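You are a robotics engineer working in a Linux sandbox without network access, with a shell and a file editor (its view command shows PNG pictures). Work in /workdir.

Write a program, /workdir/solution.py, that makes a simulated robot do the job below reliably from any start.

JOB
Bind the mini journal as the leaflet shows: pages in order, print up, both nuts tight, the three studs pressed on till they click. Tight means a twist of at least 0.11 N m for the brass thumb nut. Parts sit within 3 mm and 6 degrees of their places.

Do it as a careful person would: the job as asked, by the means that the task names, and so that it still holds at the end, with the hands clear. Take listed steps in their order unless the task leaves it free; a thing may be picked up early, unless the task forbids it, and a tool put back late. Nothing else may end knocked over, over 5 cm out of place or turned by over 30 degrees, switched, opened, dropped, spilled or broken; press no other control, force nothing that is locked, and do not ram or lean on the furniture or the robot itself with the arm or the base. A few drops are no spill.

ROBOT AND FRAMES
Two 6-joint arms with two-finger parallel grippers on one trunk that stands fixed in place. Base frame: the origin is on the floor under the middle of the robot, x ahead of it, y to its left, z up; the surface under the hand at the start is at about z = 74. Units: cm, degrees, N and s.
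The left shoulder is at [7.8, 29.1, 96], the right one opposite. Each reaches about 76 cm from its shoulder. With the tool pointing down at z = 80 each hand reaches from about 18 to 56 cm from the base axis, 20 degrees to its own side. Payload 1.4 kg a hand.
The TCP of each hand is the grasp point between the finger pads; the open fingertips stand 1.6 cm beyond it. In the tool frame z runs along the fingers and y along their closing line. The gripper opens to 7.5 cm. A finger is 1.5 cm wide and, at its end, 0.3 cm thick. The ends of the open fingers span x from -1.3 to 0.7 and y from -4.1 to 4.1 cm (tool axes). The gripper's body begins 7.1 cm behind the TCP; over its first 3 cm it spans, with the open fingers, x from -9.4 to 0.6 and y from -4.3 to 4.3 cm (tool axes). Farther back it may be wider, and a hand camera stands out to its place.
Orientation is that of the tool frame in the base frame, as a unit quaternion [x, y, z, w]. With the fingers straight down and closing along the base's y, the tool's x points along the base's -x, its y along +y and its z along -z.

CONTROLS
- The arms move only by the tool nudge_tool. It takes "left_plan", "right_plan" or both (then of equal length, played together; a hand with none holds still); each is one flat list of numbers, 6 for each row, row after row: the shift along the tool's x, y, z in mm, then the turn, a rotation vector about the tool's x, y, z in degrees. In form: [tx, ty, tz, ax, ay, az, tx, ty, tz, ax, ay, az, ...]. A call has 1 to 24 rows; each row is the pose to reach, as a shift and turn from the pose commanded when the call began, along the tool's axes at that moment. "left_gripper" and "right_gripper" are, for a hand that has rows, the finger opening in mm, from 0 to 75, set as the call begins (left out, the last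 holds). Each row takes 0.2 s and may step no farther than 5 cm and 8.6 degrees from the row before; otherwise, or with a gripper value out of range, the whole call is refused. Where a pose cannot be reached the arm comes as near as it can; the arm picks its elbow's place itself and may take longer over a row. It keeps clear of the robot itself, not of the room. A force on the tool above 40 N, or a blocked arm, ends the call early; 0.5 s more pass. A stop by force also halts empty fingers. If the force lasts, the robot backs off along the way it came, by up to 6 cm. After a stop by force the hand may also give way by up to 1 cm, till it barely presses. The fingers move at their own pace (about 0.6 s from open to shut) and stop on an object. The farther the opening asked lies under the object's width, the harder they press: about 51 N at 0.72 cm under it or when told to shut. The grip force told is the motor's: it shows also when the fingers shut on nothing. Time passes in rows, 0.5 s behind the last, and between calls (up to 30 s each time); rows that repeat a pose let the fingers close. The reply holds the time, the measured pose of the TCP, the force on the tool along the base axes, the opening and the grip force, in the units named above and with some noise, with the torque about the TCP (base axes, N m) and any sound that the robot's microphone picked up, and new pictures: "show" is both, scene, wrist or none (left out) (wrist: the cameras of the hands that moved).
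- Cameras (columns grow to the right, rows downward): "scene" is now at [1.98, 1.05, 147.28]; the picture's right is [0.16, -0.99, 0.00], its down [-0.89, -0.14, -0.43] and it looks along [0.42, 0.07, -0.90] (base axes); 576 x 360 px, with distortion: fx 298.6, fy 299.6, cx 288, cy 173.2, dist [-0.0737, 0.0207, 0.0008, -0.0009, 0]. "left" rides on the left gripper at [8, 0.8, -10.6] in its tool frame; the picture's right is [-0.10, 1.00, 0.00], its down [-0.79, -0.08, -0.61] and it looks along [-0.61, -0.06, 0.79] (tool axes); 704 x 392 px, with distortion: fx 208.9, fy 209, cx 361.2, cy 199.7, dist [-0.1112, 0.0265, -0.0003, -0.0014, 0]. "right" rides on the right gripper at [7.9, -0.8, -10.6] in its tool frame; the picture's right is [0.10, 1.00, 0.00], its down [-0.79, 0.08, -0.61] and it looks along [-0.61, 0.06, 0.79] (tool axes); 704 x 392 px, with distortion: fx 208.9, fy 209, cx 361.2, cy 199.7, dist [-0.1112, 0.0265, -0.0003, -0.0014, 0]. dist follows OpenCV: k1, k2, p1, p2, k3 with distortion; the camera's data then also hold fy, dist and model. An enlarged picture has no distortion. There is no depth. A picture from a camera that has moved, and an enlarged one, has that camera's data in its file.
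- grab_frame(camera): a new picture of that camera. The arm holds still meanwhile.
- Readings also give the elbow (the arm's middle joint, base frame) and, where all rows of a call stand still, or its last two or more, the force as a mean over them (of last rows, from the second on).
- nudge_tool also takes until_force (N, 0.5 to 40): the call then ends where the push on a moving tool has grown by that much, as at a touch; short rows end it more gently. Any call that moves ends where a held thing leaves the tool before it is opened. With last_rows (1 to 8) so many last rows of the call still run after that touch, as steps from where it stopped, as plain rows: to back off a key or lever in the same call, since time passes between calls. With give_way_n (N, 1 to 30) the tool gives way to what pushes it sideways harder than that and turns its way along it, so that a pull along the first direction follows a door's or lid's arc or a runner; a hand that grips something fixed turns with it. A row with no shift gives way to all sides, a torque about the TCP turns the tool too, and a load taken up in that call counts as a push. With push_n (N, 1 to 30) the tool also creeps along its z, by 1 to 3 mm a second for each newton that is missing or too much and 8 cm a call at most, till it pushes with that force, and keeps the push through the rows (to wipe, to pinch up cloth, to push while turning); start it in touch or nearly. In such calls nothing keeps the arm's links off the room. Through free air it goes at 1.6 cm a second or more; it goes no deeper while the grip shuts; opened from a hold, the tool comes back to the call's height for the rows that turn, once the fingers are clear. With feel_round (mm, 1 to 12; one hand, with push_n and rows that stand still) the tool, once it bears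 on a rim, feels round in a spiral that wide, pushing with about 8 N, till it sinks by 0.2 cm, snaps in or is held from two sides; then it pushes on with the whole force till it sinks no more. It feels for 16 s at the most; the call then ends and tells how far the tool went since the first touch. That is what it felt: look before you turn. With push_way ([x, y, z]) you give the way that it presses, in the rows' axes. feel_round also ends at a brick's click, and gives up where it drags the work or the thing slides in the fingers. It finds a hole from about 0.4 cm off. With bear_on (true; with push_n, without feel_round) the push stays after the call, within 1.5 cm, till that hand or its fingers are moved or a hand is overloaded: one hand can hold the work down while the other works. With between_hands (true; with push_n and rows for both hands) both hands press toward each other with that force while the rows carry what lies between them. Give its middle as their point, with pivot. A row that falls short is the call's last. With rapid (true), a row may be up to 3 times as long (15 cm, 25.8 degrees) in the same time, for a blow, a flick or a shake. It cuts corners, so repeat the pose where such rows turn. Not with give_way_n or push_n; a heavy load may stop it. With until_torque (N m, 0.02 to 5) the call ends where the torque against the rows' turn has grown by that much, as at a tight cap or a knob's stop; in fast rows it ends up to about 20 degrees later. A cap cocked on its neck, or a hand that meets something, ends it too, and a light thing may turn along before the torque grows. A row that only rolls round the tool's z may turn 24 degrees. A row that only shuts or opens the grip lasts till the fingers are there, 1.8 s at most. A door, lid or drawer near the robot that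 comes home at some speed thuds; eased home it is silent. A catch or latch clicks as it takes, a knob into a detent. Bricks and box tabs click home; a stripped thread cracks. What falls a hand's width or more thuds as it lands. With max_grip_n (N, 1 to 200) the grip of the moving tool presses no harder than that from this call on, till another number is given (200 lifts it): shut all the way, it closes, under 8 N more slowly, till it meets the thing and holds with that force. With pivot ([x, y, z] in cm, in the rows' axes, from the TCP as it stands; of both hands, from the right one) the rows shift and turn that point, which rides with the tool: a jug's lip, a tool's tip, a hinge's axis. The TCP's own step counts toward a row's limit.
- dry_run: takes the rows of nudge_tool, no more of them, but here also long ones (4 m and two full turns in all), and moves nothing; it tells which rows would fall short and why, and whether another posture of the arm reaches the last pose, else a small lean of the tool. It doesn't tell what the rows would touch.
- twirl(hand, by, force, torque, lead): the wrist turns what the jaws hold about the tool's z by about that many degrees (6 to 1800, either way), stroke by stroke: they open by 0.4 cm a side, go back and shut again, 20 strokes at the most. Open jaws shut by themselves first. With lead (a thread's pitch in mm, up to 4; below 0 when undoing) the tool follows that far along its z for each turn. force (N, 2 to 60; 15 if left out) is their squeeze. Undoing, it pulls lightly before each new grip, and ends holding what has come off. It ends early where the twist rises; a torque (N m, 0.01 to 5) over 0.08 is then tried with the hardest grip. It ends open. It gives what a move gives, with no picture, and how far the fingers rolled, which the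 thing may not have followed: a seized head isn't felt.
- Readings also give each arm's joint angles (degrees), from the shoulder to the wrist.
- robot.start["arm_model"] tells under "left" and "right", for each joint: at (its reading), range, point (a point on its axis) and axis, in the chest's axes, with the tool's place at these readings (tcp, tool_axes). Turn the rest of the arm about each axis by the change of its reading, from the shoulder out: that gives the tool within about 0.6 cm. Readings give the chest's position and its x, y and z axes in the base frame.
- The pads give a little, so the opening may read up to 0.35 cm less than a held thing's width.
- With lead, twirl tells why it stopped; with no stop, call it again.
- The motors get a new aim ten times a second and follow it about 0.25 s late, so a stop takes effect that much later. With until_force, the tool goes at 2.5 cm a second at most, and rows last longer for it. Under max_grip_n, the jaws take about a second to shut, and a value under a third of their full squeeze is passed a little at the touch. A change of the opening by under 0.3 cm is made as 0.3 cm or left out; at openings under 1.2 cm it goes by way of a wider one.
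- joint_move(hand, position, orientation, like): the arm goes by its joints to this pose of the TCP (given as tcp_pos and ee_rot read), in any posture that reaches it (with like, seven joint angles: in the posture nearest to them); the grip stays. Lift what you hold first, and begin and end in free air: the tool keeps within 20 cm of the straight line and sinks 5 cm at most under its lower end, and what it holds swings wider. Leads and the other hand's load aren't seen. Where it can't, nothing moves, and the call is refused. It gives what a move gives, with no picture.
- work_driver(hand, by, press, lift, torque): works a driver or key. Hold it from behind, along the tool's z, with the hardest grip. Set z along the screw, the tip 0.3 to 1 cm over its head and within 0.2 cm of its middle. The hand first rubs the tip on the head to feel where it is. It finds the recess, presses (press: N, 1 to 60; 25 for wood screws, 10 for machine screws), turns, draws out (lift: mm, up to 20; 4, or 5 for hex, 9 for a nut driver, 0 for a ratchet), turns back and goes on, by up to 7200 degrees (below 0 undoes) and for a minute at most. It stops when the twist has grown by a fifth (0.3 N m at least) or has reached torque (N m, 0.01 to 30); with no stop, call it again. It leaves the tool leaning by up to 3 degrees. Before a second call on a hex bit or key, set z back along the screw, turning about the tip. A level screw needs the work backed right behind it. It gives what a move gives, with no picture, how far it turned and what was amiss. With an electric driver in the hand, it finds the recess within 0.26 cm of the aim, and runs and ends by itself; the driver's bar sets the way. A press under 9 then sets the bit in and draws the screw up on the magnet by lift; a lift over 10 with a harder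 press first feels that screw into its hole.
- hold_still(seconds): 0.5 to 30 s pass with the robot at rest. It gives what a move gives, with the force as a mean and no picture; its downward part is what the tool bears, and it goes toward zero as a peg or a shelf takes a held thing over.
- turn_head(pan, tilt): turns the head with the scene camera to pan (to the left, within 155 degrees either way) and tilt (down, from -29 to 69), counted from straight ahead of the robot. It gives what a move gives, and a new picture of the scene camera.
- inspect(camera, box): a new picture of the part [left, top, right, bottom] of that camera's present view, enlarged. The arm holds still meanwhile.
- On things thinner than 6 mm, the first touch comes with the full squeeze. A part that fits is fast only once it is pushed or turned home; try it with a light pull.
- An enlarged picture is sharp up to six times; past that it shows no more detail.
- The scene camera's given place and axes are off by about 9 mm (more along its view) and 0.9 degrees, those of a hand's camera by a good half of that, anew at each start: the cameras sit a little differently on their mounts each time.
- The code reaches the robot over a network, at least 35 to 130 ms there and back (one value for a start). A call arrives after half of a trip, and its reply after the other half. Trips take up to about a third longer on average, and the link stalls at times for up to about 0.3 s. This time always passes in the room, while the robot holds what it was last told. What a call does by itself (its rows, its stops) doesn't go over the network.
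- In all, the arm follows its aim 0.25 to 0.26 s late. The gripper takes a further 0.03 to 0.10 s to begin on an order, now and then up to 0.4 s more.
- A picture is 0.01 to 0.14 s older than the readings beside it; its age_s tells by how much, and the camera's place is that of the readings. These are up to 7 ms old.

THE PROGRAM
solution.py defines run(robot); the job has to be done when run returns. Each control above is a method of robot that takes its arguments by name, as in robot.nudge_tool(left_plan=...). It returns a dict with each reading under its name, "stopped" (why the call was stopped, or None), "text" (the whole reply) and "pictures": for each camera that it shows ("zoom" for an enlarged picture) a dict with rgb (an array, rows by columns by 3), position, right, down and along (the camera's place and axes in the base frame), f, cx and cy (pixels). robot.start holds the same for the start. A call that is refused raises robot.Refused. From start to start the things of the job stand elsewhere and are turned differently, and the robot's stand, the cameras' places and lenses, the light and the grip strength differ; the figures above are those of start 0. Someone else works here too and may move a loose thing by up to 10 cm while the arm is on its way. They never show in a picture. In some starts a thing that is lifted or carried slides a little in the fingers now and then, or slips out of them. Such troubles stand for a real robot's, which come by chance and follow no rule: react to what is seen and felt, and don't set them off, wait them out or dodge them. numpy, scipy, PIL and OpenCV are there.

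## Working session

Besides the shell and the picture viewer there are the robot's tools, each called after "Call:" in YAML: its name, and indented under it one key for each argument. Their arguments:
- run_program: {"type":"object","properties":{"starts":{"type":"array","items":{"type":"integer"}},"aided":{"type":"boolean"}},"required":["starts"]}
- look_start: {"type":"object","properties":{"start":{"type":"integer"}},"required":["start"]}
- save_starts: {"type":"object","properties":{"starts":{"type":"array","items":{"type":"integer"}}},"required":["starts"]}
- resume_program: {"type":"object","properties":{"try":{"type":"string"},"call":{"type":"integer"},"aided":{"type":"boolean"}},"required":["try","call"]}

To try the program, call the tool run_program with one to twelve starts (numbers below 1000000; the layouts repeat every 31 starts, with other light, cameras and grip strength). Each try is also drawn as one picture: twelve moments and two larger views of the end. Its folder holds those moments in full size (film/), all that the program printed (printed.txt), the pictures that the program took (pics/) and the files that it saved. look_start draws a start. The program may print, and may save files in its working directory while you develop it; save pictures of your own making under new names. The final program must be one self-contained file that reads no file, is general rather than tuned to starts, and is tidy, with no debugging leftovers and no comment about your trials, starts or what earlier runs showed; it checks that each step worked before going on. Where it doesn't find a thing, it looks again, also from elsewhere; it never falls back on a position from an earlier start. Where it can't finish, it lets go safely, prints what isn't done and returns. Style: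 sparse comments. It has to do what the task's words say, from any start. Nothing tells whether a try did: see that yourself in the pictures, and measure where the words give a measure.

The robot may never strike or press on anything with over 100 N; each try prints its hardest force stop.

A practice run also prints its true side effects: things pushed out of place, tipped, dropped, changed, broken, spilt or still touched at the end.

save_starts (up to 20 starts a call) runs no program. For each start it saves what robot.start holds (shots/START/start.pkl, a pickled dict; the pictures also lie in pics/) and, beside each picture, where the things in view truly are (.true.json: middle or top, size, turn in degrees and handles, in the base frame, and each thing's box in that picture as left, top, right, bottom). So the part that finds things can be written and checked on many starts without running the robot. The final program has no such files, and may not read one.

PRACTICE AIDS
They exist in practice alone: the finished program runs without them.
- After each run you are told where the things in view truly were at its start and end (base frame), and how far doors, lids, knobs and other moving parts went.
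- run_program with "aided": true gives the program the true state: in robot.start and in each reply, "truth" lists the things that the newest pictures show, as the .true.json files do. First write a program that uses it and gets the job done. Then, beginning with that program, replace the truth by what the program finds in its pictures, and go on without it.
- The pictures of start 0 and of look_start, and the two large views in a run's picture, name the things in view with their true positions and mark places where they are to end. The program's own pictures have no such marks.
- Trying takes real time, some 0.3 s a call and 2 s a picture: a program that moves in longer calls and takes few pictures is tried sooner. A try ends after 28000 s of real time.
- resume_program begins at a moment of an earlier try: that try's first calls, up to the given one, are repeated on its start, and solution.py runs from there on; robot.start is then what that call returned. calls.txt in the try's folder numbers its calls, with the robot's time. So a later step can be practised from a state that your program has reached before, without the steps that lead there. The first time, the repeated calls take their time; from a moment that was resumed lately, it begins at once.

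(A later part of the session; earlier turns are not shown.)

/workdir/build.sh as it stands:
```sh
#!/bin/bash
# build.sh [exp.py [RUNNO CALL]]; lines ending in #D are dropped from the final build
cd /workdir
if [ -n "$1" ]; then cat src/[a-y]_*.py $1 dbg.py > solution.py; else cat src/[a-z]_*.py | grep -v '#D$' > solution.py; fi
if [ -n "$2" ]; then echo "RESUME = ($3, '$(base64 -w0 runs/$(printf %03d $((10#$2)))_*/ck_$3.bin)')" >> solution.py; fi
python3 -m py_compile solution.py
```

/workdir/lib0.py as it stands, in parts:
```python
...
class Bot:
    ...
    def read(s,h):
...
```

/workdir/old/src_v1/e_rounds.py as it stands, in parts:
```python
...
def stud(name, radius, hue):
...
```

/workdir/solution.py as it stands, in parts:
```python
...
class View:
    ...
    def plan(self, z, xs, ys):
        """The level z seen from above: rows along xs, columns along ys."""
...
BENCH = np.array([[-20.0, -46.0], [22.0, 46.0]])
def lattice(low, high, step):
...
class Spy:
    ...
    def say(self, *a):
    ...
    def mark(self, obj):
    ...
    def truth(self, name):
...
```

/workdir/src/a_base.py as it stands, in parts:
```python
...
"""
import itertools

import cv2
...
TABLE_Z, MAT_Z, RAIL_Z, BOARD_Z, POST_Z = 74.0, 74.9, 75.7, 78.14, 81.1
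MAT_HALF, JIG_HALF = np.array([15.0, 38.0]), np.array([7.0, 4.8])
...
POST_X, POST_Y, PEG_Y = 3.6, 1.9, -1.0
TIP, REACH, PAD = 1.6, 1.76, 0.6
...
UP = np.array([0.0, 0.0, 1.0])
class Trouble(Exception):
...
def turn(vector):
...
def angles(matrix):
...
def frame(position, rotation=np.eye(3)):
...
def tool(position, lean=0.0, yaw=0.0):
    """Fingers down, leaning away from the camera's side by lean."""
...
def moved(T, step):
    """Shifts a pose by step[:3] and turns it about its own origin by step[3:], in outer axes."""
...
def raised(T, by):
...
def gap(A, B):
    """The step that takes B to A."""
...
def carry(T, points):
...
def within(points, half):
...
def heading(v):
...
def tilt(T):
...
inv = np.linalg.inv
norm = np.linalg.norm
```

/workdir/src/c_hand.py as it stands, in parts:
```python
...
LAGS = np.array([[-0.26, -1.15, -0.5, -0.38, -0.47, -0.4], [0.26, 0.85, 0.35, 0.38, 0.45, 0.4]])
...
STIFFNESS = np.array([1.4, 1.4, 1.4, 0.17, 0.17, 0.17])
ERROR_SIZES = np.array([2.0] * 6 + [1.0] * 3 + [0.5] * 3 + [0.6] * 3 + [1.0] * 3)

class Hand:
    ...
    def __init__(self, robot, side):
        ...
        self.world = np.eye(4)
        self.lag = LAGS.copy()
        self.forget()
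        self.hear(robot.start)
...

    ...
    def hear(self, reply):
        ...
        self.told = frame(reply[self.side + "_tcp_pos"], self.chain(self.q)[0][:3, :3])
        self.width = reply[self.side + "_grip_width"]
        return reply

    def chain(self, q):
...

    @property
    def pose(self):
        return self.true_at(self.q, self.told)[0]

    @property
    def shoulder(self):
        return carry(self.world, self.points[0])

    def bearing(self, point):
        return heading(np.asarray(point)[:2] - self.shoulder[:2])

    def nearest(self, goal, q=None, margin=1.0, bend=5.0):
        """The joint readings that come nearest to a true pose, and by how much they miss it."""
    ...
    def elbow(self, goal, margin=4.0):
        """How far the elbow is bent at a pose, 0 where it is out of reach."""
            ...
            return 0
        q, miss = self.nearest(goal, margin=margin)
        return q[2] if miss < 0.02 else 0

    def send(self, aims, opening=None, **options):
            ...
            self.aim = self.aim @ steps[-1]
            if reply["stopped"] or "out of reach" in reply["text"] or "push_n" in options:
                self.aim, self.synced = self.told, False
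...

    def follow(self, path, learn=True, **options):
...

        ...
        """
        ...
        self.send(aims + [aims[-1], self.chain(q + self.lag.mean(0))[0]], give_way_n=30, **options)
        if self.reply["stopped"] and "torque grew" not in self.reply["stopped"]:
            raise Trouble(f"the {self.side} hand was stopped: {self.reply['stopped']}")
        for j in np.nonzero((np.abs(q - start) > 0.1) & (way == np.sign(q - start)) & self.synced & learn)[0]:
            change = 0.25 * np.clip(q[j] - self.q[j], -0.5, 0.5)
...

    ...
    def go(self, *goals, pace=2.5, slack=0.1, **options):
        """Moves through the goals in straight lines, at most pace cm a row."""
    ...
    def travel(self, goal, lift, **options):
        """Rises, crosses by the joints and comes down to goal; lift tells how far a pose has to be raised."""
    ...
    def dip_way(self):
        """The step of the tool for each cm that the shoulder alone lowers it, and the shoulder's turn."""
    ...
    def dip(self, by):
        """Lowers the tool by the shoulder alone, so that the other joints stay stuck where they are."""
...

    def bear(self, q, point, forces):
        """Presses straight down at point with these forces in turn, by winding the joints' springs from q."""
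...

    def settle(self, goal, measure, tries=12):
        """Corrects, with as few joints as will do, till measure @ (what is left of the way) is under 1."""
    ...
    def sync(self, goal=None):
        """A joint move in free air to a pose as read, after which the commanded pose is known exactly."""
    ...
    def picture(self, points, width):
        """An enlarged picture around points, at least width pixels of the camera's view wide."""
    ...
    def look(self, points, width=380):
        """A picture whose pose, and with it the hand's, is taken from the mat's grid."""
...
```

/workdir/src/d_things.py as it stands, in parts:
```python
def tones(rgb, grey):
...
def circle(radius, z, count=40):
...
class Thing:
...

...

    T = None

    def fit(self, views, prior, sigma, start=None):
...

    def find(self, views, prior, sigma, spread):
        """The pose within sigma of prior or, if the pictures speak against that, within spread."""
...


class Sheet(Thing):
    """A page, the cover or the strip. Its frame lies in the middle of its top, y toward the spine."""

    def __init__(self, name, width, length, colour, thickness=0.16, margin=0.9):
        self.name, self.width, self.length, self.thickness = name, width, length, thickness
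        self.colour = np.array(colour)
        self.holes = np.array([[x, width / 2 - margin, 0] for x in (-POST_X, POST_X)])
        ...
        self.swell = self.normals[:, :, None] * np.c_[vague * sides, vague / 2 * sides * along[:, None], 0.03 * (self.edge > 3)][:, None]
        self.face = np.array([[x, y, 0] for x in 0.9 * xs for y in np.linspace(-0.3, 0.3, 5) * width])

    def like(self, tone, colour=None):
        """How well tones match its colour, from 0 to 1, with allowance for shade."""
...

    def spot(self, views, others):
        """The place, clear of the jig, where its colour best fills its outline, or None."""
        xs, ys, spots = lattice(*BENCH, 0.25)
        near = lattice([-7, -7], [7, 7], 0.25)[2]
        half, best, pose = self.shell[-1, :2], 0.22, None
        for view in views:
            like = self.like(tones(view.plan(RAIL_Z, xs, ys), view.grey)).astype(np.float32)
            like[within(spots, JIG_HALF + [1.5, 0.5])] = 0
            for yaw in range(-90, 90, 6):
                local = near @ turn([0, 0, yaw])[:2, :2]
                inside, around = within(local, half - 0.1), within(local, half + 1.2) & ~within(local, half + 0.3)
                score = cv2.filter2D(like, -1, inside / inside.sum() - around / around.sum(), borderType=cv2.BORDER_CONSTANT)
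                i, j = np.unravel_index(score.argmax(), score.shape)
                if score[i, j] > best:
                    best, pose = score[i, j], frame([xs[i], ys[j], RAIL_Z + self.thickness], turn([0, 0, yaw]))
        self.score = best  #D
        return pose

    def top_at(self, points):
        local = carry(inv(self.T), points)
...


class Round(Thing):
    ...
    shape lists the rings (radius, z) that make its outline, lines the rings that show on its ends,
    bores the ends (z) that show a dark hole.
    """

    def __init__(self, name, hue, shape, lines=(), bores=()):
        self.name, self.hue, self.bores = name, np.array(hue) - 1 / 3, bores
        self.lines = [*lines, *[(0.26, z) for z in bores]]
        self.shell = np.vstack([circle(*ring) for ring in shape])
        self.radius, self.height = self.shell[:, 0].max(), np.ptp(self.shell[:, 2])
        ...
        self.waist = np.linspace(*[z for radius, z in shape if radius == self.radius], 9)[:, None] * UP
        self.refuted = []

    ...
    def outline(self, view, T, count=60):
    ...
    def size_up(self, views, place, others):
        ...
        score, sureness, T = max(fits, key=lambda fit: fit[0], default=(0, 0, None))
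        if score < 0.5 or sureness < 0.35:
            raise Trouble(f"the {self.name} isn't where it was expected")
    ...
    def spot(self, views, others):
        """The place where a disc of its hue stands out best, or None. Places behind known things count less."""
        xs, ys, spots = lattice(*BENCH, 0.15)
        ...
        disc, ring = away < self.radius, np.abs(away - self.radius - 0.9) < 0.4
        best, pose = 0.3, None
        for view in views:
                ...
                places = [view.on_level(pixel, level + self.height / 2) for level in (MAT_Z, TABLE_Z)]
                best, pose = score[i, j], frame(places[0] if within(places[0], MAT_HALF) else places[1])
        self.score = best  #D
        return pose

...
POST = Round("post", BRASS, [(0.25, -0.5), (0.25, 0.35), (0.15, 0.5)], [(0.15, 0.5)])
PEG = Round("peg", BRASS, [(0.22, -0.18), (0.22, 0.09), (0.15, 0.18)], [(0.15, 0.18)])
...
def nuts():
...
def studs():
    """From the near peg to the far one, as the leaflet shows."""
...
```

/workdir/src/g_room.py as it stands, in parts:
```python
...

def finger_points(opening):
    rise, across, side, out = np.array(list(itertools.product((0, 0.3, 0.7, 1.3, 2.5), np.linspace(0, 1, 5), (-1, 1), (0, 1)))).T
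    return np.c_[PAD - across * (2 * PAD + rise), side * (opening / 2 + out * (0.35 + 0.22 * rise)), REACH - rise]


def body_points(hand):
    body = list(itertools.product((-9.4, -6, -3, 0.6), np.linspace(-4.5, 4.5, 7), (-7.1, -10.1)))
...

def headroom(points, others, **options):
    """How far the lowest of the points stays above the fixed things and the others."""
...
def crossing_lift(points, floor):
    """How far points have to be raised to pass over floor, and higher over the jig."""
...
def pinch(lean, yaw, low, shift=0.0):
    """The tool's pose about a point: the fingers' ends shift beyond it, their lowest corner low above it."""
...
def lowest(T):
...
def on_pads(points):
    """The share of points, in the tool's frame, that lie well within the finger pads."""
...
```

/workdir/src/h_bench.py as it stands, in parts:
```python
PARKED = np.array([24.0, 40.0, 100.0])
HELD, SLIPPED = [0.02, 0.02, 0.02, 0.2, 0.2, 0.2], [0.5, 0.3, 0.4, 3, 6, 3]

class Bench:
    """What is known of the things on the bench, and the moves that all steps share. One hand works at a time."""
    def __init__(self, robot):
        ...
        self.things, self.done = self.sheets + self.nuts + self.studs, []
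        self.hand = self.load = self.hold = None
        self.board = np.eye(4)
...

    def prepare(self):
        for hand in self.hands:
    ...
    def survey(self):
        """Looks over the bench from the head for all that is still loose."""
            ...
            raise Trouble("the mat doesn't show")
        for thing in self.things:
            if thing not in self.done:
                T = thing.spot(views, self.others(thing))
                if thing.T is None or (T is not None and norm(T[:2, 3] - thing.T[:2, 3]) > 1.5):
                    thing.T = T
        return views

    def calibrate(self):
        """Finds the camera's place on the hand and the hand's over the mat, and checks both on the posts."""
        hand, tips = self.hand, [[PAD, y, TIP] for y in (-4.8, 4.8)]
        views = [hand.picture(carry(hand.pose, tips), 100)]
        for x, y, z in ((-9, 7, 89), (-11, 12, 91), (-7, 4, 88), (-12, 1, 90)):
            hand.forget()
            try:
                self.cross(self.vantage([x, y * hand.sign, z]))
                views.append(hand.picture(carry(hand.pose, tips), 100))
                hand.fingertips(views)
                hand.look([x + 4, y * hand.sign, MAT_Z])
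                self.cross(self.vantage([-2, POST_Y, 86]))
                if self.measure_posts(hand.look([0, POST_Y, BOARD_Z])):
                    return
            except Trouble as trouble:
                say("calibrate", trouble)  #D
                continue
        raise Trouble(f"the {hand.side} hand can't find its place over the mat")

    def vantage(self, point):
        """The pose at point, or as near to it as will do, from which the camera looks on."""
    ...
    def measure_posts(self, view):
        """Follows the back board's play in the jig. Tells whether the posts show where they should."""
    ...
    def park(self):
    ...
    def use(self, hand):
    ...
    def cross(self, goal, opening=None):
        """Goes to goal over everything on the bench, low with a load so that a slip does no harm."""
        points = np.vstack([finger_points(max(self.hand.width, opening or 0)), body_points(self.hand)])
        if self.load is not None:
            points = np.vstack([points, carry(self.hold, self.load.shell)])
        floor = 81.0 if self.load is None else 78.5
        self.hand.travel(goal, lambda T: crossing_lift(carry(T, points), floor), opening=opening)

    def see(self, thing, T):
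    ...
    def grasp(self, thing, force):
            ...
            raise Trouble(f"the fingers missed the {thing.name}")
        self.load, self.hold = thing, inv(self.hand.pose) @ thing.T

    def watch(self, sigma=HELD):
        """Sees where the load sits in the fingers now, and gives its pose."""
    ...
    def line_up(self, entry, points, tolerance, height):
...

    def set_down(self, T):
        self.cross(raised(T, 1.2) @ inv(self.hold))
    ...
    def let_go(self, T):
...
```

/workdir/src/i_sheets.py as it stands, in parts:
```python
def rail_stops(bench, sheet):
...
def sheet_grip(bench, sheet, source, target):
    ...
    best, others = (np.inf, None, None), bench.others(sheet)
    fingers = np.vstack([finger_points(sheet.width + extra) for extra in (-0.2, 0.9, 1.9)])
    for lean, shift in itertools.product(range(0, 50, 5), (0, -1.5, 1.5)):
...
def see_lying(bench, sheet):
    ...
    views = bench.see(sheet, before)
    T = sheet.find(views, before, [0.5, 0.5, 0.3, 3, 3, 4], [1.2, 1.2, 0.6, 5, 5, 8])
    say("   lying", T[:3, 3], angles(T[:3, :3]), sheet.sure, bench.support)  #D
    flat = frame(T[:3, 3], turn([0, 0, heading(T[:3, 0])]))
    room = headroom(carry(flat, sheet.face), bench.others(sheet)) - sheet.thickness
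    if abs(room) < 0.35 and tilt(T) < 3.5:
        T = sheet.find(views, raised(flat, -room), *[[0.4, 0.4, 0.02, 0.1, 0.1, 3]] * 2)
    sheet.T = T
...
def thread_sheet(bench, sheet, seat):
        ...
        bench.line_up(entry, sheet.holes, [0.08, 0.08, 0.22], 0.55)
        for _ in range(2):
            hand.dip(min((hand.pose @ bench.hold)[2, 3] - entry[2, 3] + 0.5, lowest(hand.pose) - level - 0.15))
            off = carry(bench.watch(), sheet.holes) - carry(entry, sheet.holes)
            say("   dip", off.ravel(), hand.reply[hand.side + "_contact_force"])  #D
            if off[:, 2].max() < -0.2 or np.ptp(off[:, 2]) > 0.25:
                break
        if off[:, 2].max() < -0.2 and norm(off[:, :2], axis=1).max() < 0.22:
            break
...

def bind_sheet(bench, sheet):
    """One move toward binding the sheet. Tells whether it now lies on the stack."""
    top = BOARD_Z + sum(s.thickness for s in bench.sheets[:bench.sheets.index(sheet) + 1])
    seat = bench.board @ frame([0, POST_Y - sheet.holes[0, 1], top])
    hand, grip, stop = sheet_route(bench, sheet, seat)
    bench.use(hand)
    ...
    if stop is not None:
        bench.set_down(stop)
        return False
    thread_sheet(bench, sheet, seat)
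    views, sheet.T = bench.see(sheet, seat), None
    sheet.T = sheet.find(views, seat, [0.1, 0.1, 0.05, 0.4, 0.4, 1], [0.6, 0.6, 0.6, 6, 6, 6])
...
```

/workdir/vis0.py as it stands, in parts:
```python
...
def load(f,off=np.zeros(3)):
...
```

```bash
cd /workdir && python3 - <<'EOF'
def edit(f,*pairs):
    s=open(f).read()
    for a,b in pairs:
        assert s.count(a)==1,(f,a,s.count(a))
        s=s.replace(a,b)
    open(f,'w').write(s)
open('ed.py','w').write('''def edit(f,*pairs):
    f=f if '/' in f or f.startswith('x') else 'src/'+f
    s=open(f).read()
    for a,b in pairs:
        assert s.count(a)==1,(f,a,s.count(a))
        s=s.replace(a,b)
    open(f,'w').write(s)
def between(f,a,b,new):
    f='src/'+f; s=open(f).read(); i=s.index(a); j=s.index(b,i+1) if b else len(s)
    open(f,'w').write(s[:i]+new+s[j:])
''')
exec(open('ed.py').read())
edit('c_hand.py',
('''ERROR_SIZES =''','''TRUNK_FRONT, TRUNK_TOP = 17.5, 89.0
ERROR_SIZES ='''),
('''        self.lag = LAGS.copy()
''','''        self.lag, self.snaps = LAGS.copy(), 0
'''),
('''        self.width = reply[self.side + "_grip_width"]
''','''        self.width = reply[self.side + "_grip_width"]
        self.snaps += any(sound in str(reply.get("heard")) for sound in ("snap", "click"))
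'''),
('''    def bearing(self''','''    @property
    def body(self):
        """Points on the gripper's body and camera, in the tool's frame."""
        body = list(itertools.product((-9.4, -6, -3, 0.6), np.linspace(-4.5, 4.5, 7), (-7.1, -10.1)))
        return np.vstack([body, self.mount[:3, 3] + list(itertools.product((-1.2, 1.2), repeat=3))])

    def trunk_lift(self, T, slope=3):
        """How far a pose has to be raised to stay clear of the robot's trunk."""
        x, _, z = carry(inv(self.world) @ T, self.body).T
        return max((TRUNK_TOP - slope * np.maximum(x - TRUNK_FRONT, 0) - z).max(), 0)

    def bearing(self'''),
('''        q, miss = self.nearest(goal, margin=margin)
        return q[2] if miss < 0.02 else 0
''','''        if self.trunk_lift(goal, 99) or norm(carry(goal, self.body)[:, :2] - self.shoulder[:2], axis=1).min() < 9:
            return 0
        q, miss = self.nearest(goal, margin=margin)
        return q[2] if miss < 0.02 and q[2] < 150 else 0
'''),
('''        if self.reply["stopped"] and "torque grew" not in self.reply["stopped"]:
            raise Trouble(f"the {self.side} hand was stopped: {self.reply['stopped']}")
''','''        if self.reply["stopped"] or "out of reach" in self.reply["text"]:
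            raise Trouble(f"the {self.side} hand was stopped: {self.reply['stopped'] or 'out of reach'}")
'''),
(''' or "out of reach" in reply["text"] or "push_n" in options:''',''' or "out of reach" in reply["text"]:'''),
('''    def bear(self''','''    def lower(self, by):
        """Dips till the tool has sunk by that much, or is held up by a few newtons."""
        goal, behind = self.pose[2, 3] - by, 0
        for _ in range(3):
            aim = goal - min(0.7 * behind, 0.4)
            self.dip(self.pose[2, 3] - aim)
            behind = self.pose[2, 3] - aim
            if self.pose[2, 3] < goal + 0.12:
                break

    def bear(self'''))
between('g_room.py','def body_points','def headroom','')
edit('g_room.py',('''def finger_points(opening):
    rise, across, side, out = np.array(list(itertools.product((0, 0.3, 0.7, 1.3, 2.5), np.linspace(0, 1, 5), (-1, 1), (0, 1)))).T
''','''def finger_points(*openings):
    grid = itertools.product(openings, (0, 0.3, 0.7, 1.3, 2.5), np.linspace(0, 1, 5), (-1, 1), (0, 1))
    opening, rise, across, side, out = np.array(list(grid)).T
'''))
between('d_things.py','    def find(self','class Sheet','''    def find(self, views, prior, sigma, *wider):
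        """The pose within sigma of prior or, where the pictures speak against that, within a wider spread."""
        T, sureness = self.fit(views, prior, sigma)
        for spread in wider:
            strained = norm(gap(T, prior) / sigma) > 4.5
            if sureness < 0.85 or strained:
                fits = [self.fit(views, prior, spread, start) for start in [T] + self.search(views[0], prior, spread)]
                best = max(fits, key=lambda fit: fit[1])
                if strained or best[1] > sureness + 0.07:
                    (T, sureness), sigma = best, spread
        self.sure = sureness  #D
        if sureness < self.least_sure:
            raise Trouble(f"the {self.name} isn't where it was expected")
        return T


''')
edit('d_things.py',
('''    T = None
''','''    T = view = None
'''),
('''toward the spine."""

''','''toward the spine."""

    least_sure = 0.45

'''),
('''a dark hole.
    """

''','''a dark hole.
    """

    least_sure = 0.35

'''),
("score < 0.5 or sureness < 0.35","score < 0.5 or sureness < self.least_sure"),
('''        """The place where a disc of its hue stands out best, or None. Places behind known things count less."""''',
'''        """How well, up to 1, and where a disc of its hue stands out best. Places behind known things count less."""'''),
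("best, pose = 0.3, None","best, pose = 0, None"),
('''                best, pose = score[i, j], frame(places[0] if within(places[0], MAT_HALF) else places[1])
        self.score = best  #D
        return pose''','''                best, pose = score[i, j], frame(places[0] if within(places[0], MAT_HALF) else places[1])
        return best, pose'''))
between('d_things.py','    def spot(self, views, others):\n        """The place, clear','    def top_at','''    def spot(self, views, others):
        """How well, up to about 1, and where its colour best fills its outline. Places on the jig count less."""
        xs, ys, spots = lattice(*BENCH, 0.25)
        near = lattice([-7, -7], [7, 7], 0.25)[2]
        half, best, pose = self.shell[-1, :2], 0, None
        places = [(RAIL_Z, 1.6 * ~within(spots, JIG_HALF + [1.5, 0.5])), (BOARD_Z + 1, 0.55 * within(spots, JIG_HALF + 7))]
        for view, (level, weight) in itertools.product(views, places):
            like = (weight * self.like(tones(view.plan(level, xs, ys), view.grey))).astype(np.float32)
            for yaw in range(-90, 90, 6):
                local = near @ turn([0, 0, yaw])[:2, :2]
                inside, around = within(local, half - 0.1), within(local, half + 1.2) & ~within(local, half + 0.3)
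                score = cv2.filter2D(like, -1, inside / inside.sum() - around / around.sum(), borderType=cv2.BORDER_CONSTANT)
                i, j = np.unravel_index(score.argmax(), score.shape)
                if score[i, j] > best:
                    best, pose = score[i, j], frame([xs[i], ys[j], level + self.thickness], turn([0, 0, yaw]))
        return best, pose

''')
between('h_bench.py','        for thing in self.things:\n            if thing not in self.done:','    def calibrate','''        for thing in self.things:
            if thing not in self.done:
                score, T = thing.spot(views, self.others(thing))
                say("   spot", thing.name, score, T[:3, 3] if score else None) if score < 0.85 or thing.T is None and self.done else 0  #D
                if score > 0.6 and (thing.T is None or norm(T[:2, 3] - thing.T[:2, 3]) > 2):
                    thing.T, thing.view = T, None
        return views

    def search(self, thing):
        """Looks for a thing from the head and, while it doesn't show clearly, from the hands."""
        views = self.survey()
        for x, y in SWEEP:
            if thing.T is not None:
                return
            self.use(min(self.hands, key=lambda hand: norm(hand.shoulder[:2] - [x, y])))
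            self.cross(self.vantage(np.array([x, y, 92.0])))
            views.append(self.hand.look([[x + dx, y + dy, MAT_Z] for dx in (-8, 8) for dy in (-14, 14)]))
            score, T = thing.spot(views[-1:], self.others(thing))
            say("   sweep", x, y, score, T[:3, 3] if score else None)  #D
            thing.T = T if score > 0.6 else None
        score, T = thing.spot(views, self.others(thing))
        if score < 0.25:
            raise Trouble(f"the {thing.name} is nowhere to be seen")
        thing.T = T

''')
edit('h_bench.py',
('''HELD, SLIPPED''','''SWEEP = [(13, -5), (13, 5), (0, 0), (-12, 0), (5, -24), (5, 24)]
HELD, SLIPPED'''),
('''np.vstack([finger_points(max(self.hand.width, opening or 0)), body_points(self.hand)])''','''np.vstack([finger_points(max(hand.width, opening or 0)), hand.body])'''),
('''so that a slip does no harm."""
''','''so that a slip does no harm."""
        hand = self.hand
'''),
('''self.hand.travel(goal, lambda T: crossing_lift(carry(T, points), floor), opening=opening)''','''hand.travel(goal, lambda T: max(crossing_lift(carry(T, points), floor), hand.trunk_lift(T)), opening=opening)'''),
('''        self.load, self.hold = thing, inv(self.hand.pose) @ thing.T
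''','''        self.load, self.hold = thing, inv(self.hand.pose) @ thing.T
        self.hold[1, 3], thing.T, thing.view = 0, None, None
'''))
between('h_bench.py','    def set_down','',
'''    def let_go(self, T, extra=0.9):
        thing, self.load = self.load, None
        thing.T = T
        self.hand.grip(thing.width + extra)
        self.hand.go(raised(self.hand.pose, 4), slack=9)

    def set_down(self, goal):
        """Takes the tool to goal, or as near to it as the load and the fingers leave room for, and lets go."""
        hand, thing = self.hand, self.load
        self.cross(raised(goal, 1.2))
        with contextlib.suppress(Trouble):
            self.watch()
        points = np.vstack([carry(self.hold, thing.underside), finger_points(thing.width, thing.width + 0.9)])
        goal = raised(goal, 0.12 - headroom(carry(goal, points), self.others(thing)))
        hand.go(raised(goal, 0.1), pace=0.5)
        hand.look(goal[:3, 3])
        hand.settle(goal, np.diag(1 / np.array([0.5, 0.5, 0.15, 2, 2, 4])), 5)
        say("   set down", (hand.pose @ self.hold)[:3, 3], tilt(hand.pose @ self.hold), gap(goal, hand.pose))  #D
        self.let_go(raised(hand.pose @ self.hold, -0.15))

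    def closed_tips(self, point):
        """Brings the shut fingers to just above point, leaning as far as the reach asks for."""
        ways = [(hand, frame(point) @ pinch(lean, 0, 0, PAD * np.sin(np.radians(lean)))) for hand in self.hands for lean in range(0, 45, 5)]
        hand, goal = min(ways, key=lambda way: max(60 - way[0].elbow(way[1]), 0) + 180 - tilt(way[1]) + 10 * (way[0] is not self.hand))
        self.use(hand)
        self.cross(raised(goal, 2), opening=0)
        hand.look(point)
        hand.go(raised(goal, 0.8), pace=0.7)
        hand.look(point)
        hand.settle(moved(goal, -0.8 * hand.dip_way()[0]), np.diag(1 / np.array([0.15, 0.15, 0.2, 3, 3, 5])), 6)
''')
edit('a_base.py',("import itertools\n","import contextlib\nimport itertools\n"))
edit('d_things.py',
('''for y in np.linspace(-0.3, 0.3, 5) * width])
''','''for y in np.linspace(-0.3, 0.3, 5) * width])
        self.underside = np.vstack([self.face, self.points]) - thickness * UP
'''),
("        self.shell = np.vstack([circle(*ring) for ring in shape])","        self.shell = self.underside = np.vstack([circle(*ring) for ring in shape])"))
edit('i_sheets.py',
("np.vstack([finger_points(sheet.width + extra) for extra in (-0.2, 0.9, 1.9)])","finger_points(*sheet.width + np.array([-0.2, 0.9, 1.9]))"),
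("[1.2, 1.2, 0.6, 5, 5, 8])","[1.2, 1.2, 0.6, 5, 5, 8], [1.5, 1.5, 1.2, 15, 12, 8])"),
("sheet.face), bench.others(sheet)) - sheet.thickness","sheet.underside), bench.others(sheet), margin=0)"),
("*[[0.4, 0.4, 0.02, 0.1, 0.1, 3]] * 2)","*[[0.4, 0.4, 0.02, 0.1, 0.1, 3]] * 2)"),
('''        for _ in range(2):
            hand.dip(min((hand.pose @ bench.hold)[2, 3] - entry[2, 3] + 0.5, lowest(hand.pose) - level - 0.15))
            off = carry(bench.watch(), sheet.holes) - carry(entry, sheet.holes)
            say("   dip", off.ravel(), hand.reply[hand.side + "_contact_force"])  #D
            if off[:, 2].max() < -0.2 or np.ptp(off[:, 2]) > 0.25:
                break
''','''        hand.lower(min((hand.pose @ bench.hold)[2, 3] - entry[2, 3] + 0.45, lowest(hand.pose) - level - 0.1))
        off = carry(bench.watch(), sheet.holes) - carry(entry, sheet.holes)
        say("   dip", off.ravel(), hand.reply[hand.side + "_contact_force"])  #D
'''),
("if off[:, 2].max() < -0.2 and norm","if off[:, 2].max() < -0.15 and norm"),
("bench.set_down(stop)","bench.set_down(stop @ inv(bench.hold))"))
between('i_sheets.py','    views, sheet.T = bench.see(sheet, seat), None','',
'''    return seat_sheet(bench, sheet, seat)
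''')
edit('i_sheets.py',('''def bind_sheet(''','''def seat_sheet(bench, sheet, seat):
    """Tells whether the sheet has slid down the posts, and taps it down where it hangs on them."""
    for tap in (True, True, False):
        views, sheet.T = bench.see(sheet, seat), None
        sheet.T = sheet.find(views, seat, [0.1, 0.1, 0.03, 0.3, 0.3, 1], [0.05, 0.05, 0.7, 6, 6, 0.6], [0.6, 0.6, 0.8, 6, 6, 6])
        holes = carry(sheet.T, sheet.holes)
        off = holes - carry(seat, sheet.holes)
        say("   laid", off.ravel(), angles(sheet.T[:3, :3]), sheet.sure, bench.support)  #D
        bench.measure_posts(views[0])
        if norm(off[:, :2], axis=1).max() > 0.3 or holes[:, 2].max() > POST_Z + 0.1:
            return False
        if off[:, 2].max() < 0.2 or not tap:
            sheet.T = seat
            return off[:, 2].max() < 0.4
        beside = sheet.holes[off[:, 2].argmax()] * ([1, 0.4, 0] if sheet.width > 3 else [0.3, 1, 0])
        bench.closed_tips(carry(sheet.T, beside))
        bench.hand.lower(lowest(bench.hand.pose) - seat[2, 3] + 0.15)
        bench.hand.go(raised(bench.hand.pose, 4), slack=9)
        bench.hand.grip(7)


def bind_sheet('''))
EOF
cat > src/j_parts.py <<'EOF'


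LEANS = [*range(-40, 50, 5), 49]


def easing(bend):
    """The cost of working with the elbow this straight: the straighter, the less precise."""
    return max(60 - bend, 0) / 10


def size_up(bench, part):
    """Sees how the part lies, from here and from where it was seen before."""
    place, part.T = part.T[:3, 3], None
    views = [part.view] * (part.view is not None) + bench.see(part, frame(place))
    try:
        part.T, part.view = part.size_up(views, place, bench.others(part)), views[-1]
    except Trouble:
        part.refuted, part.view = part.refuted + [place] * (len(views) == 1), None
        raise
    say("   lies", part.T[:3, 3], "tilt", tilt(part.T), heading(part.T[:3, 2]), [round(float(f[0]), 2) for f in part.fits[:3]], part.fits[0][1], bench.support)  #D


def overlook(bench, part):
    """Looks at the part as steeply as the reach allows."""
    place = part.T[:3, 3]
    hand = min(bench.hands, key=lambda hand: norm(hand.shoulder[:2] - place[:2]) - 10 * (hand is bench.hand))
    bench.use(hand)
    for lean, swing in itertools.product(range(0, 55, 5), (0, 40, -40, 80, -80)):
        goal = frame(place) @ pinch(lean, hand.bearing(place) + swing, 7)
        if hand.elbow(goal) > 25 and carry(inv(hand.world) @ goal, hand.mount[:3, 3])[0] > TRUNK_FRONT:
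            bench.cross(goal, opening=5)
            return size_up(bench, part)
    part.refuted, part.T = part.refuted + [place], None
    raise Trouble(f"the {part.name} is out of reach")


def part_grips(bench, part):
    """The ways to pinch the part, as cost, hand, lean, yaw and tool pose: the best for each lean and way of tipping it."""
    others, ways = bench.others(part), {}
    fingers = finger_points(*part.width + np.array([-0.2, 0.7, 1.6]))
    middle, waist = frame(part.T[:3, 3]), carry(part.T, part.waist)
    on_end = abs(part.T[2, 2]) > 0.95
    for hand, lean in itertools.product(bench.hands, LEANS):
        bearing = hand.bearing(middle[:3, 3])
        yaws = bearing + np.arange(-105, 106, 15) if on_end else heading(part.T[:3, 2]) + np.array([0, 180])
        for yaw in yaws:
            goal = middle @ pinch(lean, yaw, -0.25)
            bend = hand.elbow(goal)
            if bend < 10 or headroom(carry(goal, hand.body), others, margin=0.8) < 0.25 or not hand.elbow(raised(goal, 2.5)):
                continue
            for low, shift in itertools.product((-0.25,) if on_end else (-0.25, -0.5), (0, 0.3, -0.3, 0.55, -0.55)):
                goal = middle @ pinch(lean, yaw, low, shift)
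                held = on_pads(carry(inv(goal), waist))
                cost = 0.5 * easing(bend) + 3 * (1 - held) + abs((yaw - bearing + 180) % 360 - 180) / 200
                key = hand, lean, on_end or yaw
                if held > 0.3 and cost < ways.get(key, [np.inf])[0]:
                    cost += 2 * (headroom(carry(goal, fingers), others, margin=0.35) < 0.1)
                    if cost < ways.get(key, [np.inf])[0] and headroom(carry(goal, fingers), others) > 0.1:
                        ways[key] = cost, hand, lean, yaw, goal
    return list(ways.values())


def seat_ways(bench, part, seat):
    """For each hand and lean that can bring the part to its seat: the cost, the yaw and how far the fingers may open."""
    others, ways = bench.others(part), {}
    for hand, lean, swing in itertools.product(bench.hands, range(0, 45, 5), (0, 15, -15, 30, -30, 50, -50, 70, -70)):
        yaw = hand.bearing(seat[:3, 3]) + swing
        goal = seat @ pinch(lean, yaw, -0.25)
        bend = hand.elbow(goal)
        for extra in (1.3, 1.0, 0.7) if bend > 25 else ():
            cost = lean / 10 + easing(bend) + 2 * (1.3 - extra) + abs(swing) / 200
            if cost < ways.get((hand, lean), [np.inf])[0] and headroom(carry(goal, finger_points(part.width + extra)), others) > 0:
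                ways[hand, lean] = cost, yaw, extra
    return ways


def landing(bench, hand, lean, lead):
    """A tool pose with that lean over free mat: for lead to go on from, or else where hand has every lean at its command."""
    others = bench.others(bench.load)
    spots = [np.array([x, y, MAT_Z + 0.6]) for x in (-12.6, -10, -7.5, -2, 2) for y in np.arange(-35, 36, 3.5)]
    spots = [p for p in spots if headroom(p + np.vstack([circle(r, 0, 16) for r in (0.8, 1.6, 2.2)]), others) > 0.5]
    reach = lambda hand, p: abs(norm(hand.shoulder[:2] - p[:2]) - 35)
    for p in sorted(spots, key=lambda p: reach(hand, p) + reach(lead or hand, p))[:25]:
        for swing in (0, 30, -30, 60, -60, 90, -90):
            goals = [frame(p) @ pinch(a, hand.bearing(p) + swing, -0.4) for a in [lean] + [-40, 45] * (lead is None)]
            if all(hand.elbow(T) > 30 and hand.elbow(raised(T, 4)) > 20 and headroom(carry(T, hand.body), others, margin=1.5) > 0.35
                   and headroom(carry(T, finger_points(3.6)), others, margin=0.5) > 0 for T in goals):
                if lead is None or lead.elbow(frame(p) @ pinch(25, lead.bearing(p), 0)) > 45:
                    return goals[0]


def part_route(bench, part, seats):
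    """A grip, and the pose at which to set the part down again if it can't go straight to its seat.

    Setting it down with another lean than it was taken with tips it over; it then settles on an end or on its side.
    """
    grips = part_grips(bench, part)
    (lead, _), (onward, _, _) = min(seats.items(), key=lambda way: way[1][0])
    routes = []
    for grip in grips:
        cost, hand, lean, yaw, goal = grip
        if tilt(part.T) < 10 and (hand, lean) in seats:
            routes.append((cost + seats[hand, lean][0] - onward - 2.5, grip, None, 0))
        for other in LEANS:
            tipped = tilt(tool([0, 0, 0], other, yaw) @ inv(goal) @ part.T)
            for left, rest, slack in ((0, 0, 22 + 25 * (1.4 - part.height)), (1, 90, 12), (2, 180, 15)):
                if abs(tipped - rest) <= slack:
                    routes.append((cost + 6 * left + 2 * abs(tipped - rest) / slack + (abs(lean) + abs(other)) / 60, grip, other, left))
    tried = {}
    for total, grip, other, left in sorted(routes, key=lambda route: route[0]):
        key = grip[1], other, None if left else lead
        if other is not None and key not in tried:
            tried[key] = landing(bench, *key)
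        if other is None or tried[key] is not None:
            say("==", part.name, total, grip[1].side, "lean", grip[2], "yaw", grip[3], "cost", grip[0], "then", other, left, None if other is None else tried[key][:2, 3])  #D
            return grip[1:], tried.get(key)
    raise Trouble(f"there is no way to take the {part.name}")


def take_part(bench, part, yaw, goal):
    """Pinches the part, unless it doesn't lie as planned."""
    hand, planned = bench.hand, part.T
    grip = frame(-planned[:3, 3]) @ goal
    bench.cross(raised(goal, 2.5), opening=part.width + 1.6)
    hand.sync()
    size_up(bench, part)
    if norm(part.T[:3, 3] - planned[:3, 3]) > 0.6 or part.T[:3, 2] @ planned[:3, 2] < 0.94:
        return False
    hand.go(raised(frame(part.T[:3, 3]) @ grip, 0.1), pace=1.2)
    T = part.find(bench.see(part, part.T), part.T, [0.15, 0.15, 0.02, 0.3, 0.3, 0.3], [0.5, 0.5, 0.03, 1, 1, 1])
    say("   between", gap(T, part.T)[:3], part.sure, bench.support)  #D
    part.T = frame(T[:3, 3], turn([0, 0, yaw])) if tilt(T) < 10 else T
    hand.settle(frame(T[:3, 3]) @ grip, np.diag(1 / np.array([0.17, 0.17, 0.1, 2, 2, 4])))
    say("   settled", gap(frame(T[:3, 3]) @ grip, hand.pose), hand.q[2])  #D
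    bench.grasp(part, 45)
    bench.watch([0.15, 0.15, 0.03, 1, 1, 1])
    return True


def fetch_part(bench, part, seat):
    """One move toward having the part upright in the hand. Once it is, gives its pose at seat and the fingers' room there."""
    if part.view is None:
        overlook(bench, part)
    seats = seat_ways(bench, part, seat)
    if not seats:
        raise Trouble(f"the place of the {part.name} is out of reach")
    (hand, lean, yaw, goal), stop = part_route(bench, part, seats)
    bench.use(hand)
    if take_part(bench, part, yaw, goal):
        if stop is None:
            return seat @ frame([0, 0, 0], turn([0, 0, seats[hand, lean][1]])), seats[hand, lean][2]
        bench.set_down(stop)
    return None, None


def thread_part(bench, part, pin, top, seat, depth):
    """Lowers the held part onto the pin whose tip is at height top, till it is that deep on it. Gives its seat as found."""
    hand, bottom = bench.hand, -part.height / 2 * UP
    bench.cross(raised(seat, top + 1.9 + part.height / 2 - seat[2, 3]) @ inv(bench.hold))
    bench.watch()
    expected = frame([*seat[:2, 3], top - pin.height / 2])
    found = pin.find([hand.picture(expected[:3, 3], 120)], expected, [0.12, 0.12, 0.01, 0.1, 0.1, 0.1])
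    say("   pin", found[:3, 3], gap(found, expected)[:2], pin.sure)  #D
    seat = frame([*found[:2, 3], seat[2, 3]], seat[:3, :3])
    entry = raised(seat, top + part.height / 2 - seat[2, 3])
    for aside in (0, 0, 0.1, -0.1):
        bench.line_up(entry @ frame([aside, 0, 0]), bottom, [0.06, 0.06, 0.2], 0.35)
        hand.lower((hand.pose @ bench.hold)[2, 3] - entry[2, 3] + depth + 0.25)
        T = bench.watch()
        off = carry(T, bottom) - carry(entry, bottom)
        say("   dip", off, tilt(T), hand.reply[hand.side + "_contact_force"])  #D
        if off[2] < -depth and norm(off[:2]) < 0.25 and tilt(T) < 8:
            return seat
        hand.go(raised(hand.pose, 0.5 - off[2]), pace=0.7)
    raise Trouble(f"the {part.name} doesn't go onto the {pin.name}")


def sits_on(bench, part, seat, play):
    """The part's height over its seat, seen upright on its pin there."""
    part.T = None
    T = part.find(bench.see(part, seat), raised(seat, play), [0.06, 0.06, play + 0.05, 1, 1, 0.1], [0.15, 0.15, 0.5, 8, 8, 0.1])
    say("   sits", gap(T, seat), part.sure, bench.support)  #D
    if norm(T[:2, 3] - seat[:2, 3]) > 0.3 or tilt(T) > 10 or T[2, 3] > seat[2, 3] + 0.85:
        part.T = T
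        raise Trouble(f"the {part.name} doesn't sit on its pin")
    part.T = seat
    return T[2, 3] - seat[2, 3]


def stroke_plan(bench, seat):
    """The hand, and its poses about the nut's middle along the best clockwise stroke."""
    plans = []
    for hand, lean in itertools.product(bench.hands, (14, 20, 26, 32, 38)):
        yaws = hand.bearing(seat[:3, 3]) + np.arange(60, -61, -5)
        grips = [pinch(lean, yaw, -0.2, 0.3 * np.sin(np.radians(lean))) for yaw in yaws]
        bends = np.array([hand.elbow(frame(seat[:3, 3]) @ grip) for grip in grips])
        for least in (30, 45, 60):
            for fit, run in itertools.groupby(range(len(grips)), key=lambda i: bends[i] > least):
                run = list(run)
                if fit and len(run) > 5:
                    plans.append((lean / 12 + easing(least) + 40 / len(run), hand, [grips[i] for i in run]))
    if not plans:
        raise Trouble("the nut is out of reach")
    return min(plans, key=lambda plan: plan[0])[1:]


def tighten(bench, nut, seat):
    """Turns the nut down stroke by stroke, till it resists so hard that it slides in the fingers."""
    hand, grips = stroke_plan(bench, seat)
    bench.use(hand)
    middle, height, twists = frame(seat[:3, 3]), 0.5, []
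    say("== strokes", hand.side, 180 - tilt(grips[0]), 5 * len(grips) - 5)  #D
    bench.cross(raised(middle @ grips[0], 2.5), opening=nut.width + 1.3)
    hand.sync()
    height = sits_on(bench, nut, seat, 0.3)
    for count in range(int(12 * 360 / (5 * len(grips) - 5))):
        at = raised(middle, height)
        hand.go(at @ grips[0], pace=0.8)
        if count % 3 == 0:
            height = np.clip(sits_on(bench, nut, seat, 0.3), 0, 0.55)
        hand.settle(at @ grips[0], np.diag(1 / np.array([0.12, 0.12, 0.15, 2, 2, 5])), 6)
        if not -0.6 < hand.grip(0, 40) - nut.width < 0.35:
            raise Trouble(f"the fingers missed the {nut.name}")
        start = inv(at @ grips[0]) @ hand.pose
        hand.go(*[raised(at, -0.3) @ grip @ start for grip in grips[1:]], slack=0.5, learn=False)
        force, moment = (np.array(hand.reply[hand.side + key]) for key in ("_contact_force", "_moment"))
        twists.append(moment[2] + np.cross(hand.pose[:3, 3] - at[:3, 3], force)[2] / 100)
        say("   stroke", count, twists[-1], force, hand.q[2], bench.robot.truth("nut"))  #D
        hand.grip(nut.width + 1.3)
        if count > 3 and height < 0.25 and min(twists[-2:]) > np.percentile(twists, 35) + 0.16:
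            hand.go(raised(hand.pose, 4), slack=9)
            return sits_on(bench, nut, seat, 0) < 0.2
        hand.go(*[raised(at, 0.2) @ grip for grip in grips[-1:0:-1]], slack=0.5, learn=False)
    raise Trouble(f"the {nut.name} doesn't get tight")


def on_pin(part, seat):
    return part.T is not None and norm(part.T[:3, 3] - seat[:3, 3]) < 0.5 and tilt(part.T) < 10


def screw_nut(bench, nut):
    """One move toward screwing the nut on. Tells whether it is now tight."""
    x = (-POST_X, POST_X)[bench.nuts.index(nut)]
    seat = frame(carry(bench.board, [x, POST_Y, bench.level(len(bench.sheets)) + nut.height / 2]))
    if on_pin(nut, seat):
        return tighten(bench, nut, nut.T)
    seat, extra = fetch_part(bench, nut, seat)
    if seat is not None:
        bench.let_go(thread_part(bench, nut, POST, POST_Z, seat, 0.25), extra)
    return False


def press_home(hand, point):
    """Presses down at point, harder and harder till something snaps, and eases off again."""
    q, snaps = hand.q, hand.snaps
    for force in range(8, 37, 4):
        reply = hand.bear(q, point, [force - 2, force, force, force])
        say("   press", force, reply[hand.side + "_contact_force"], hand.pose[:3, 3], reply.get("heard"), reply["stopped"])  #D
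        if reply["stopped"] or hand.snaps > snaps:
            break
    hand.bear(q, point, [0.6 * force, 0.3 * force, 0, 0])


def press_stud(bench, stud):
    """One move toward pressing the stud on. Tells whether it has now clicked home."""
    top = bench.level(len(bench.sheets) - 1)
    seat = frame(carry(bench.board, [POST_X * (bench.studs.index(stud) - 1), PEG_Y, top + stud.height / 2]))
    snaps = sum(hand.snaps for hand in bench.hands)
    if on_pin(stud, seat):
        seat = stud.T
        bench.closed_tips(carry(seat, stud.height / 2 * UP))
        bench.hand.lower(0.9)
        press_home(bench.hand, seat[:3, 3])
        bench.hand.go(raised(bench.hand.pose, 4), slack=9)
        bench.hand.grip(5)
    else:
        seat, extra = fetch_part(bench, stud, seat)
        if seat is None:
            return False
        seat = thread_part(bench, stud, PEG, top + PEG.height, seat, 0.1)
        if sum(hand.snaps for hand in bench.hands) == snaps:
            press_home(bench.hand, seat[:3, 3])
        bench.let_go(seat, extra)
    stud.clicked |= sum(hand.snaps for hand in bench.hands) > snaps
    return sits_on(bench, stud, seat, 0) < 0.15 and stud.clicked
EOF
cat > src/k_job.py <<'EOF'


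def recover(bench):
    """Frees the hand after trouble, and sets down what it still holds."""
    hand, thing = bench.hand, bench.load
    if hand is None:
        return
    if thing is not None and hand.grip(0) < thing.width - 0.6:
        thing = bench.load = None
    if thing is None and hand.width < 7:
        hand.grip(hand.width + 0.8)
    if hand.trunk_lift(hand.pose):
        hand.go(moved(hand.pose, np.r_[3.0, 0, 1, 0, 0, 0]), slack=9)
    hand.go(raised(hand.pose, 3), slack=9)
    hand.sync()
    if isinstance(thing, Sheet):
        stops = [T @ inv(bench.hold) for T in rail_stops(bench, thing)]
    else:
        stops = [] if thing is None else [landing(bench, hand, 180 - tilt(hand.pose), hand)]
    for stop in stops:
        if stop is not None and hand.elbow(stop) > 30:
            return bench.set_down(stop)
    if thing is not None:
        bench.set_down(bench.source)


def finish(bench, thing):
    """Works on a thing, move by move, till it is in its place. Tells whether it got there."""
    step = bind_sheet if thing in bench.sheets else screw_nut if thing in bench.nuts else press_stud
    for _ in range(16):
        try:
            if bench.load is not None:
                recover(bench)
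            if thing.T is None:
                bench.search(thing)
            if step(bench, thing):
                return True
        except Trouble as trouble:
            say("TROUBLE", trouble)  #D
            bench.trouble = trouble
            with contextlib.suppress(Trouble):
                recover(bench)
    return False


def work(bench):
    for thing in bench.things:
        if thing not in bench.done:
            mark(bench)  #D
            if finish(bench, thing):
                bench.done.append(thing)
                say("DONE", thing.name)  #D
            elif thing in bench.sheets:
                return


def wind_up(bench):
    """Lets go, takes the hands clear and tells what is left undone."""
    for _ in range(3):
        try:
            if bench.load is not None:
                recover(bench)
            bench.park()
            break
        except Trouble:
            with contextlib.suppress(Trouble):
                recover(bench)
    left = [thing.name for thing in bench.things if thing not in bench.done]
    print(f"Not done: {', '.join(left)} ({bench.trouble})." if left else "The journal is bound.")
EOF
cat > src/z_run.py <<'EOF'


def run(robot):
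    bench = Bench(robot)
    try:
        bench.prepare()
        work(bench)
    except (Trouble, robot.Refused) as trouble:
        bench.trouble = trouble
    wind_up(bench)
EOF
cat > x4.py <<'EOF'


def main(robot):
    bench = Bench(robot)
    try:
        bench.prepare()
        say("world", bench.hands[0].world[:2, 3], *[(t.name, None if t.T is None else t.T[:2, 3].round(1).tolist()) for t in bench.things[11:]])
        work(bench)
    except (Trouble, robot.Refused) as trouble:
        bench.trouble = trouble
    wind_up(bench)


def again(robot, bench):
    work(bench)
    wind_up(bench)
EOF
python3 - <<'EOF'
exec(open('/workdir/ed.py').read())
edit('h_bench.py',
("self.hand = self.load = self.hold = None","self.hand = self.load = self.hold = self.source = self.trouble = None"),
('''    def prepare(self''','''    def level(self, count):
        """The top of the stack with that many sheets on it."""
        return BOARD_Z + sum(sheet.thickness for sheet in self.sheets[:count])

    def prepare(self'''),
("self.load, self.hold = thing, inv(self.hand.pose) @ thing.T","self.load, self.hold, self.source = thing, inv(self.hand.pose) @ thing.T, self.hand.pose"))
edit('i_sheets.py',('''    top = BOARD_Z + sum(s.thickness for s in bench.sheets[:bench.sheets.index(sheet) + 1])
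    seat = bench.board @ frame([0, POST_Y - sheet.holes[0, 1], top])
''','''    seat = bench.board @ frame([0, POST_Y - sheet.holes[0, 1], bench.level(bench.sheets.index(sheet) + 1)])
'''))
edit('d_things.py',("self.refuted = []","self.refuted, self.clicked = [], False"))
EOF
./build.sh x4.py && python3 -m pyflakes solution.py 2>/dev/null | grep -v "say\|mark" | head
```

```text
(no output)
```

```bash
cd /workdir && cat > t36.py <<'EOF'
exec(open('tl.py').read())
L=pickle.load(open('layouts.pkl','rb')); print(type(L),len(L)); k=list(L)[0] if isinstance(L,dict) else 0; print(L[k]); print(L[17])
EOF
python3 t36.py | cut -c1-900
```

```text
<class 'dict'> 31
[{'name': 'red page', 'centre': [30.0, 16.5, 75.8], 'size': [5.6, 11.0, 0.2], 'yaw': -90.0, 'tilt': 0, 'foot_top_z': [75.7, 75.9], 'box': [229, 172, 252, 208]}, {'name': 'yellow page', 'centre': [45.0, -20.4, 75.8], 'size': [5.4, 10.4, 0.2], 'yaw': -90.0, 'tilt': 0, 'foot_top_z': [75.7, 75.9], 'box': [352, 137, 371, 166]}, {'name': 'blue page', 'centre': [45.0, 25.5, 75.8], 'size': [5.6, 11.0, 0.2], 'yaw': -90.0, 'tilt': 0, 'foot_top_z': [75.7, 75.9], 'box': [208, 131, 231, 161]}, {'name': 'brown page', 'centre': [30.0, -29.4, 75.8], 'size': [5.5, 10.6, 0.3], 'yaw': -90.0, 'tilt': 0, 'foot_top_z': [75.7, 76.0], 'box': [384, 179, 408, 214]}, {'name': 'pink page', 'centre': [45.0, 7.5, 75.8], 'size': [5.6, 11.0, 0.2], 'yaw': -90.0, 'tilt': 0, 'foot_top_z': [75.7, 75.9], 'box': [265, 133, 280, 163]}, {'name': 'green page', 'centre': [30.0, 25.6, 75.8], 'size': [5.4, 10.2, 0.2], 'yaw': -90.0
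[{'name': 'red page', 'centre': [35.0, 31.5, 75.8], 'size': [5.6, 11.0, 0.2], 'yaw': -90.0, 'tilt': 0, 'foot_top_z': [75.7, 75.9], 'box': [207, 206, 240, 244]}, {'name': 'yellow page', 'centre': [50.0, -5.4, 75.8], 'size': [5.4, 10.4, 0.2], 'yaw': -90.0, 'tilt': 0, 'foot_top_z': [75.7, 75.9], 'box': [347, 196, 369, 230]}, {'name': 'blue page', 'centre': [50.0, 40.5, 75.8], 'size': [5.6, 11.0, 0.2], 'yaw': -90.0, 'tilt': 0, 'foot_top_z': [75.7, 75.9], 'box': [204, 163, 227, 192]}, {'name': 'brown page', 'centre': [35.0, -14.5, 75.8], 'size': [5.5, 10.6, 0.3], 'yaw': -90.0, 'tilt': 0, 'foot_top_z': [75.7, 76.0], 'box': [371, 246, 396, 291]}, {'name': 'pink page', 'centre': [50.0, 22.5, 75.8], 'size': [5.6, 11.0, 0.2], 'yaw': -90.0, 'tilt': 0, 'foot_top_z': [75.7, 75.9], 'box': [256, 181, 275, 205]}, {'name': 'green page', 'centre': [35.0, 40.6, 75.8], 'size': [5.4, 10.2, 0.2], 'yaw': -90.0
```

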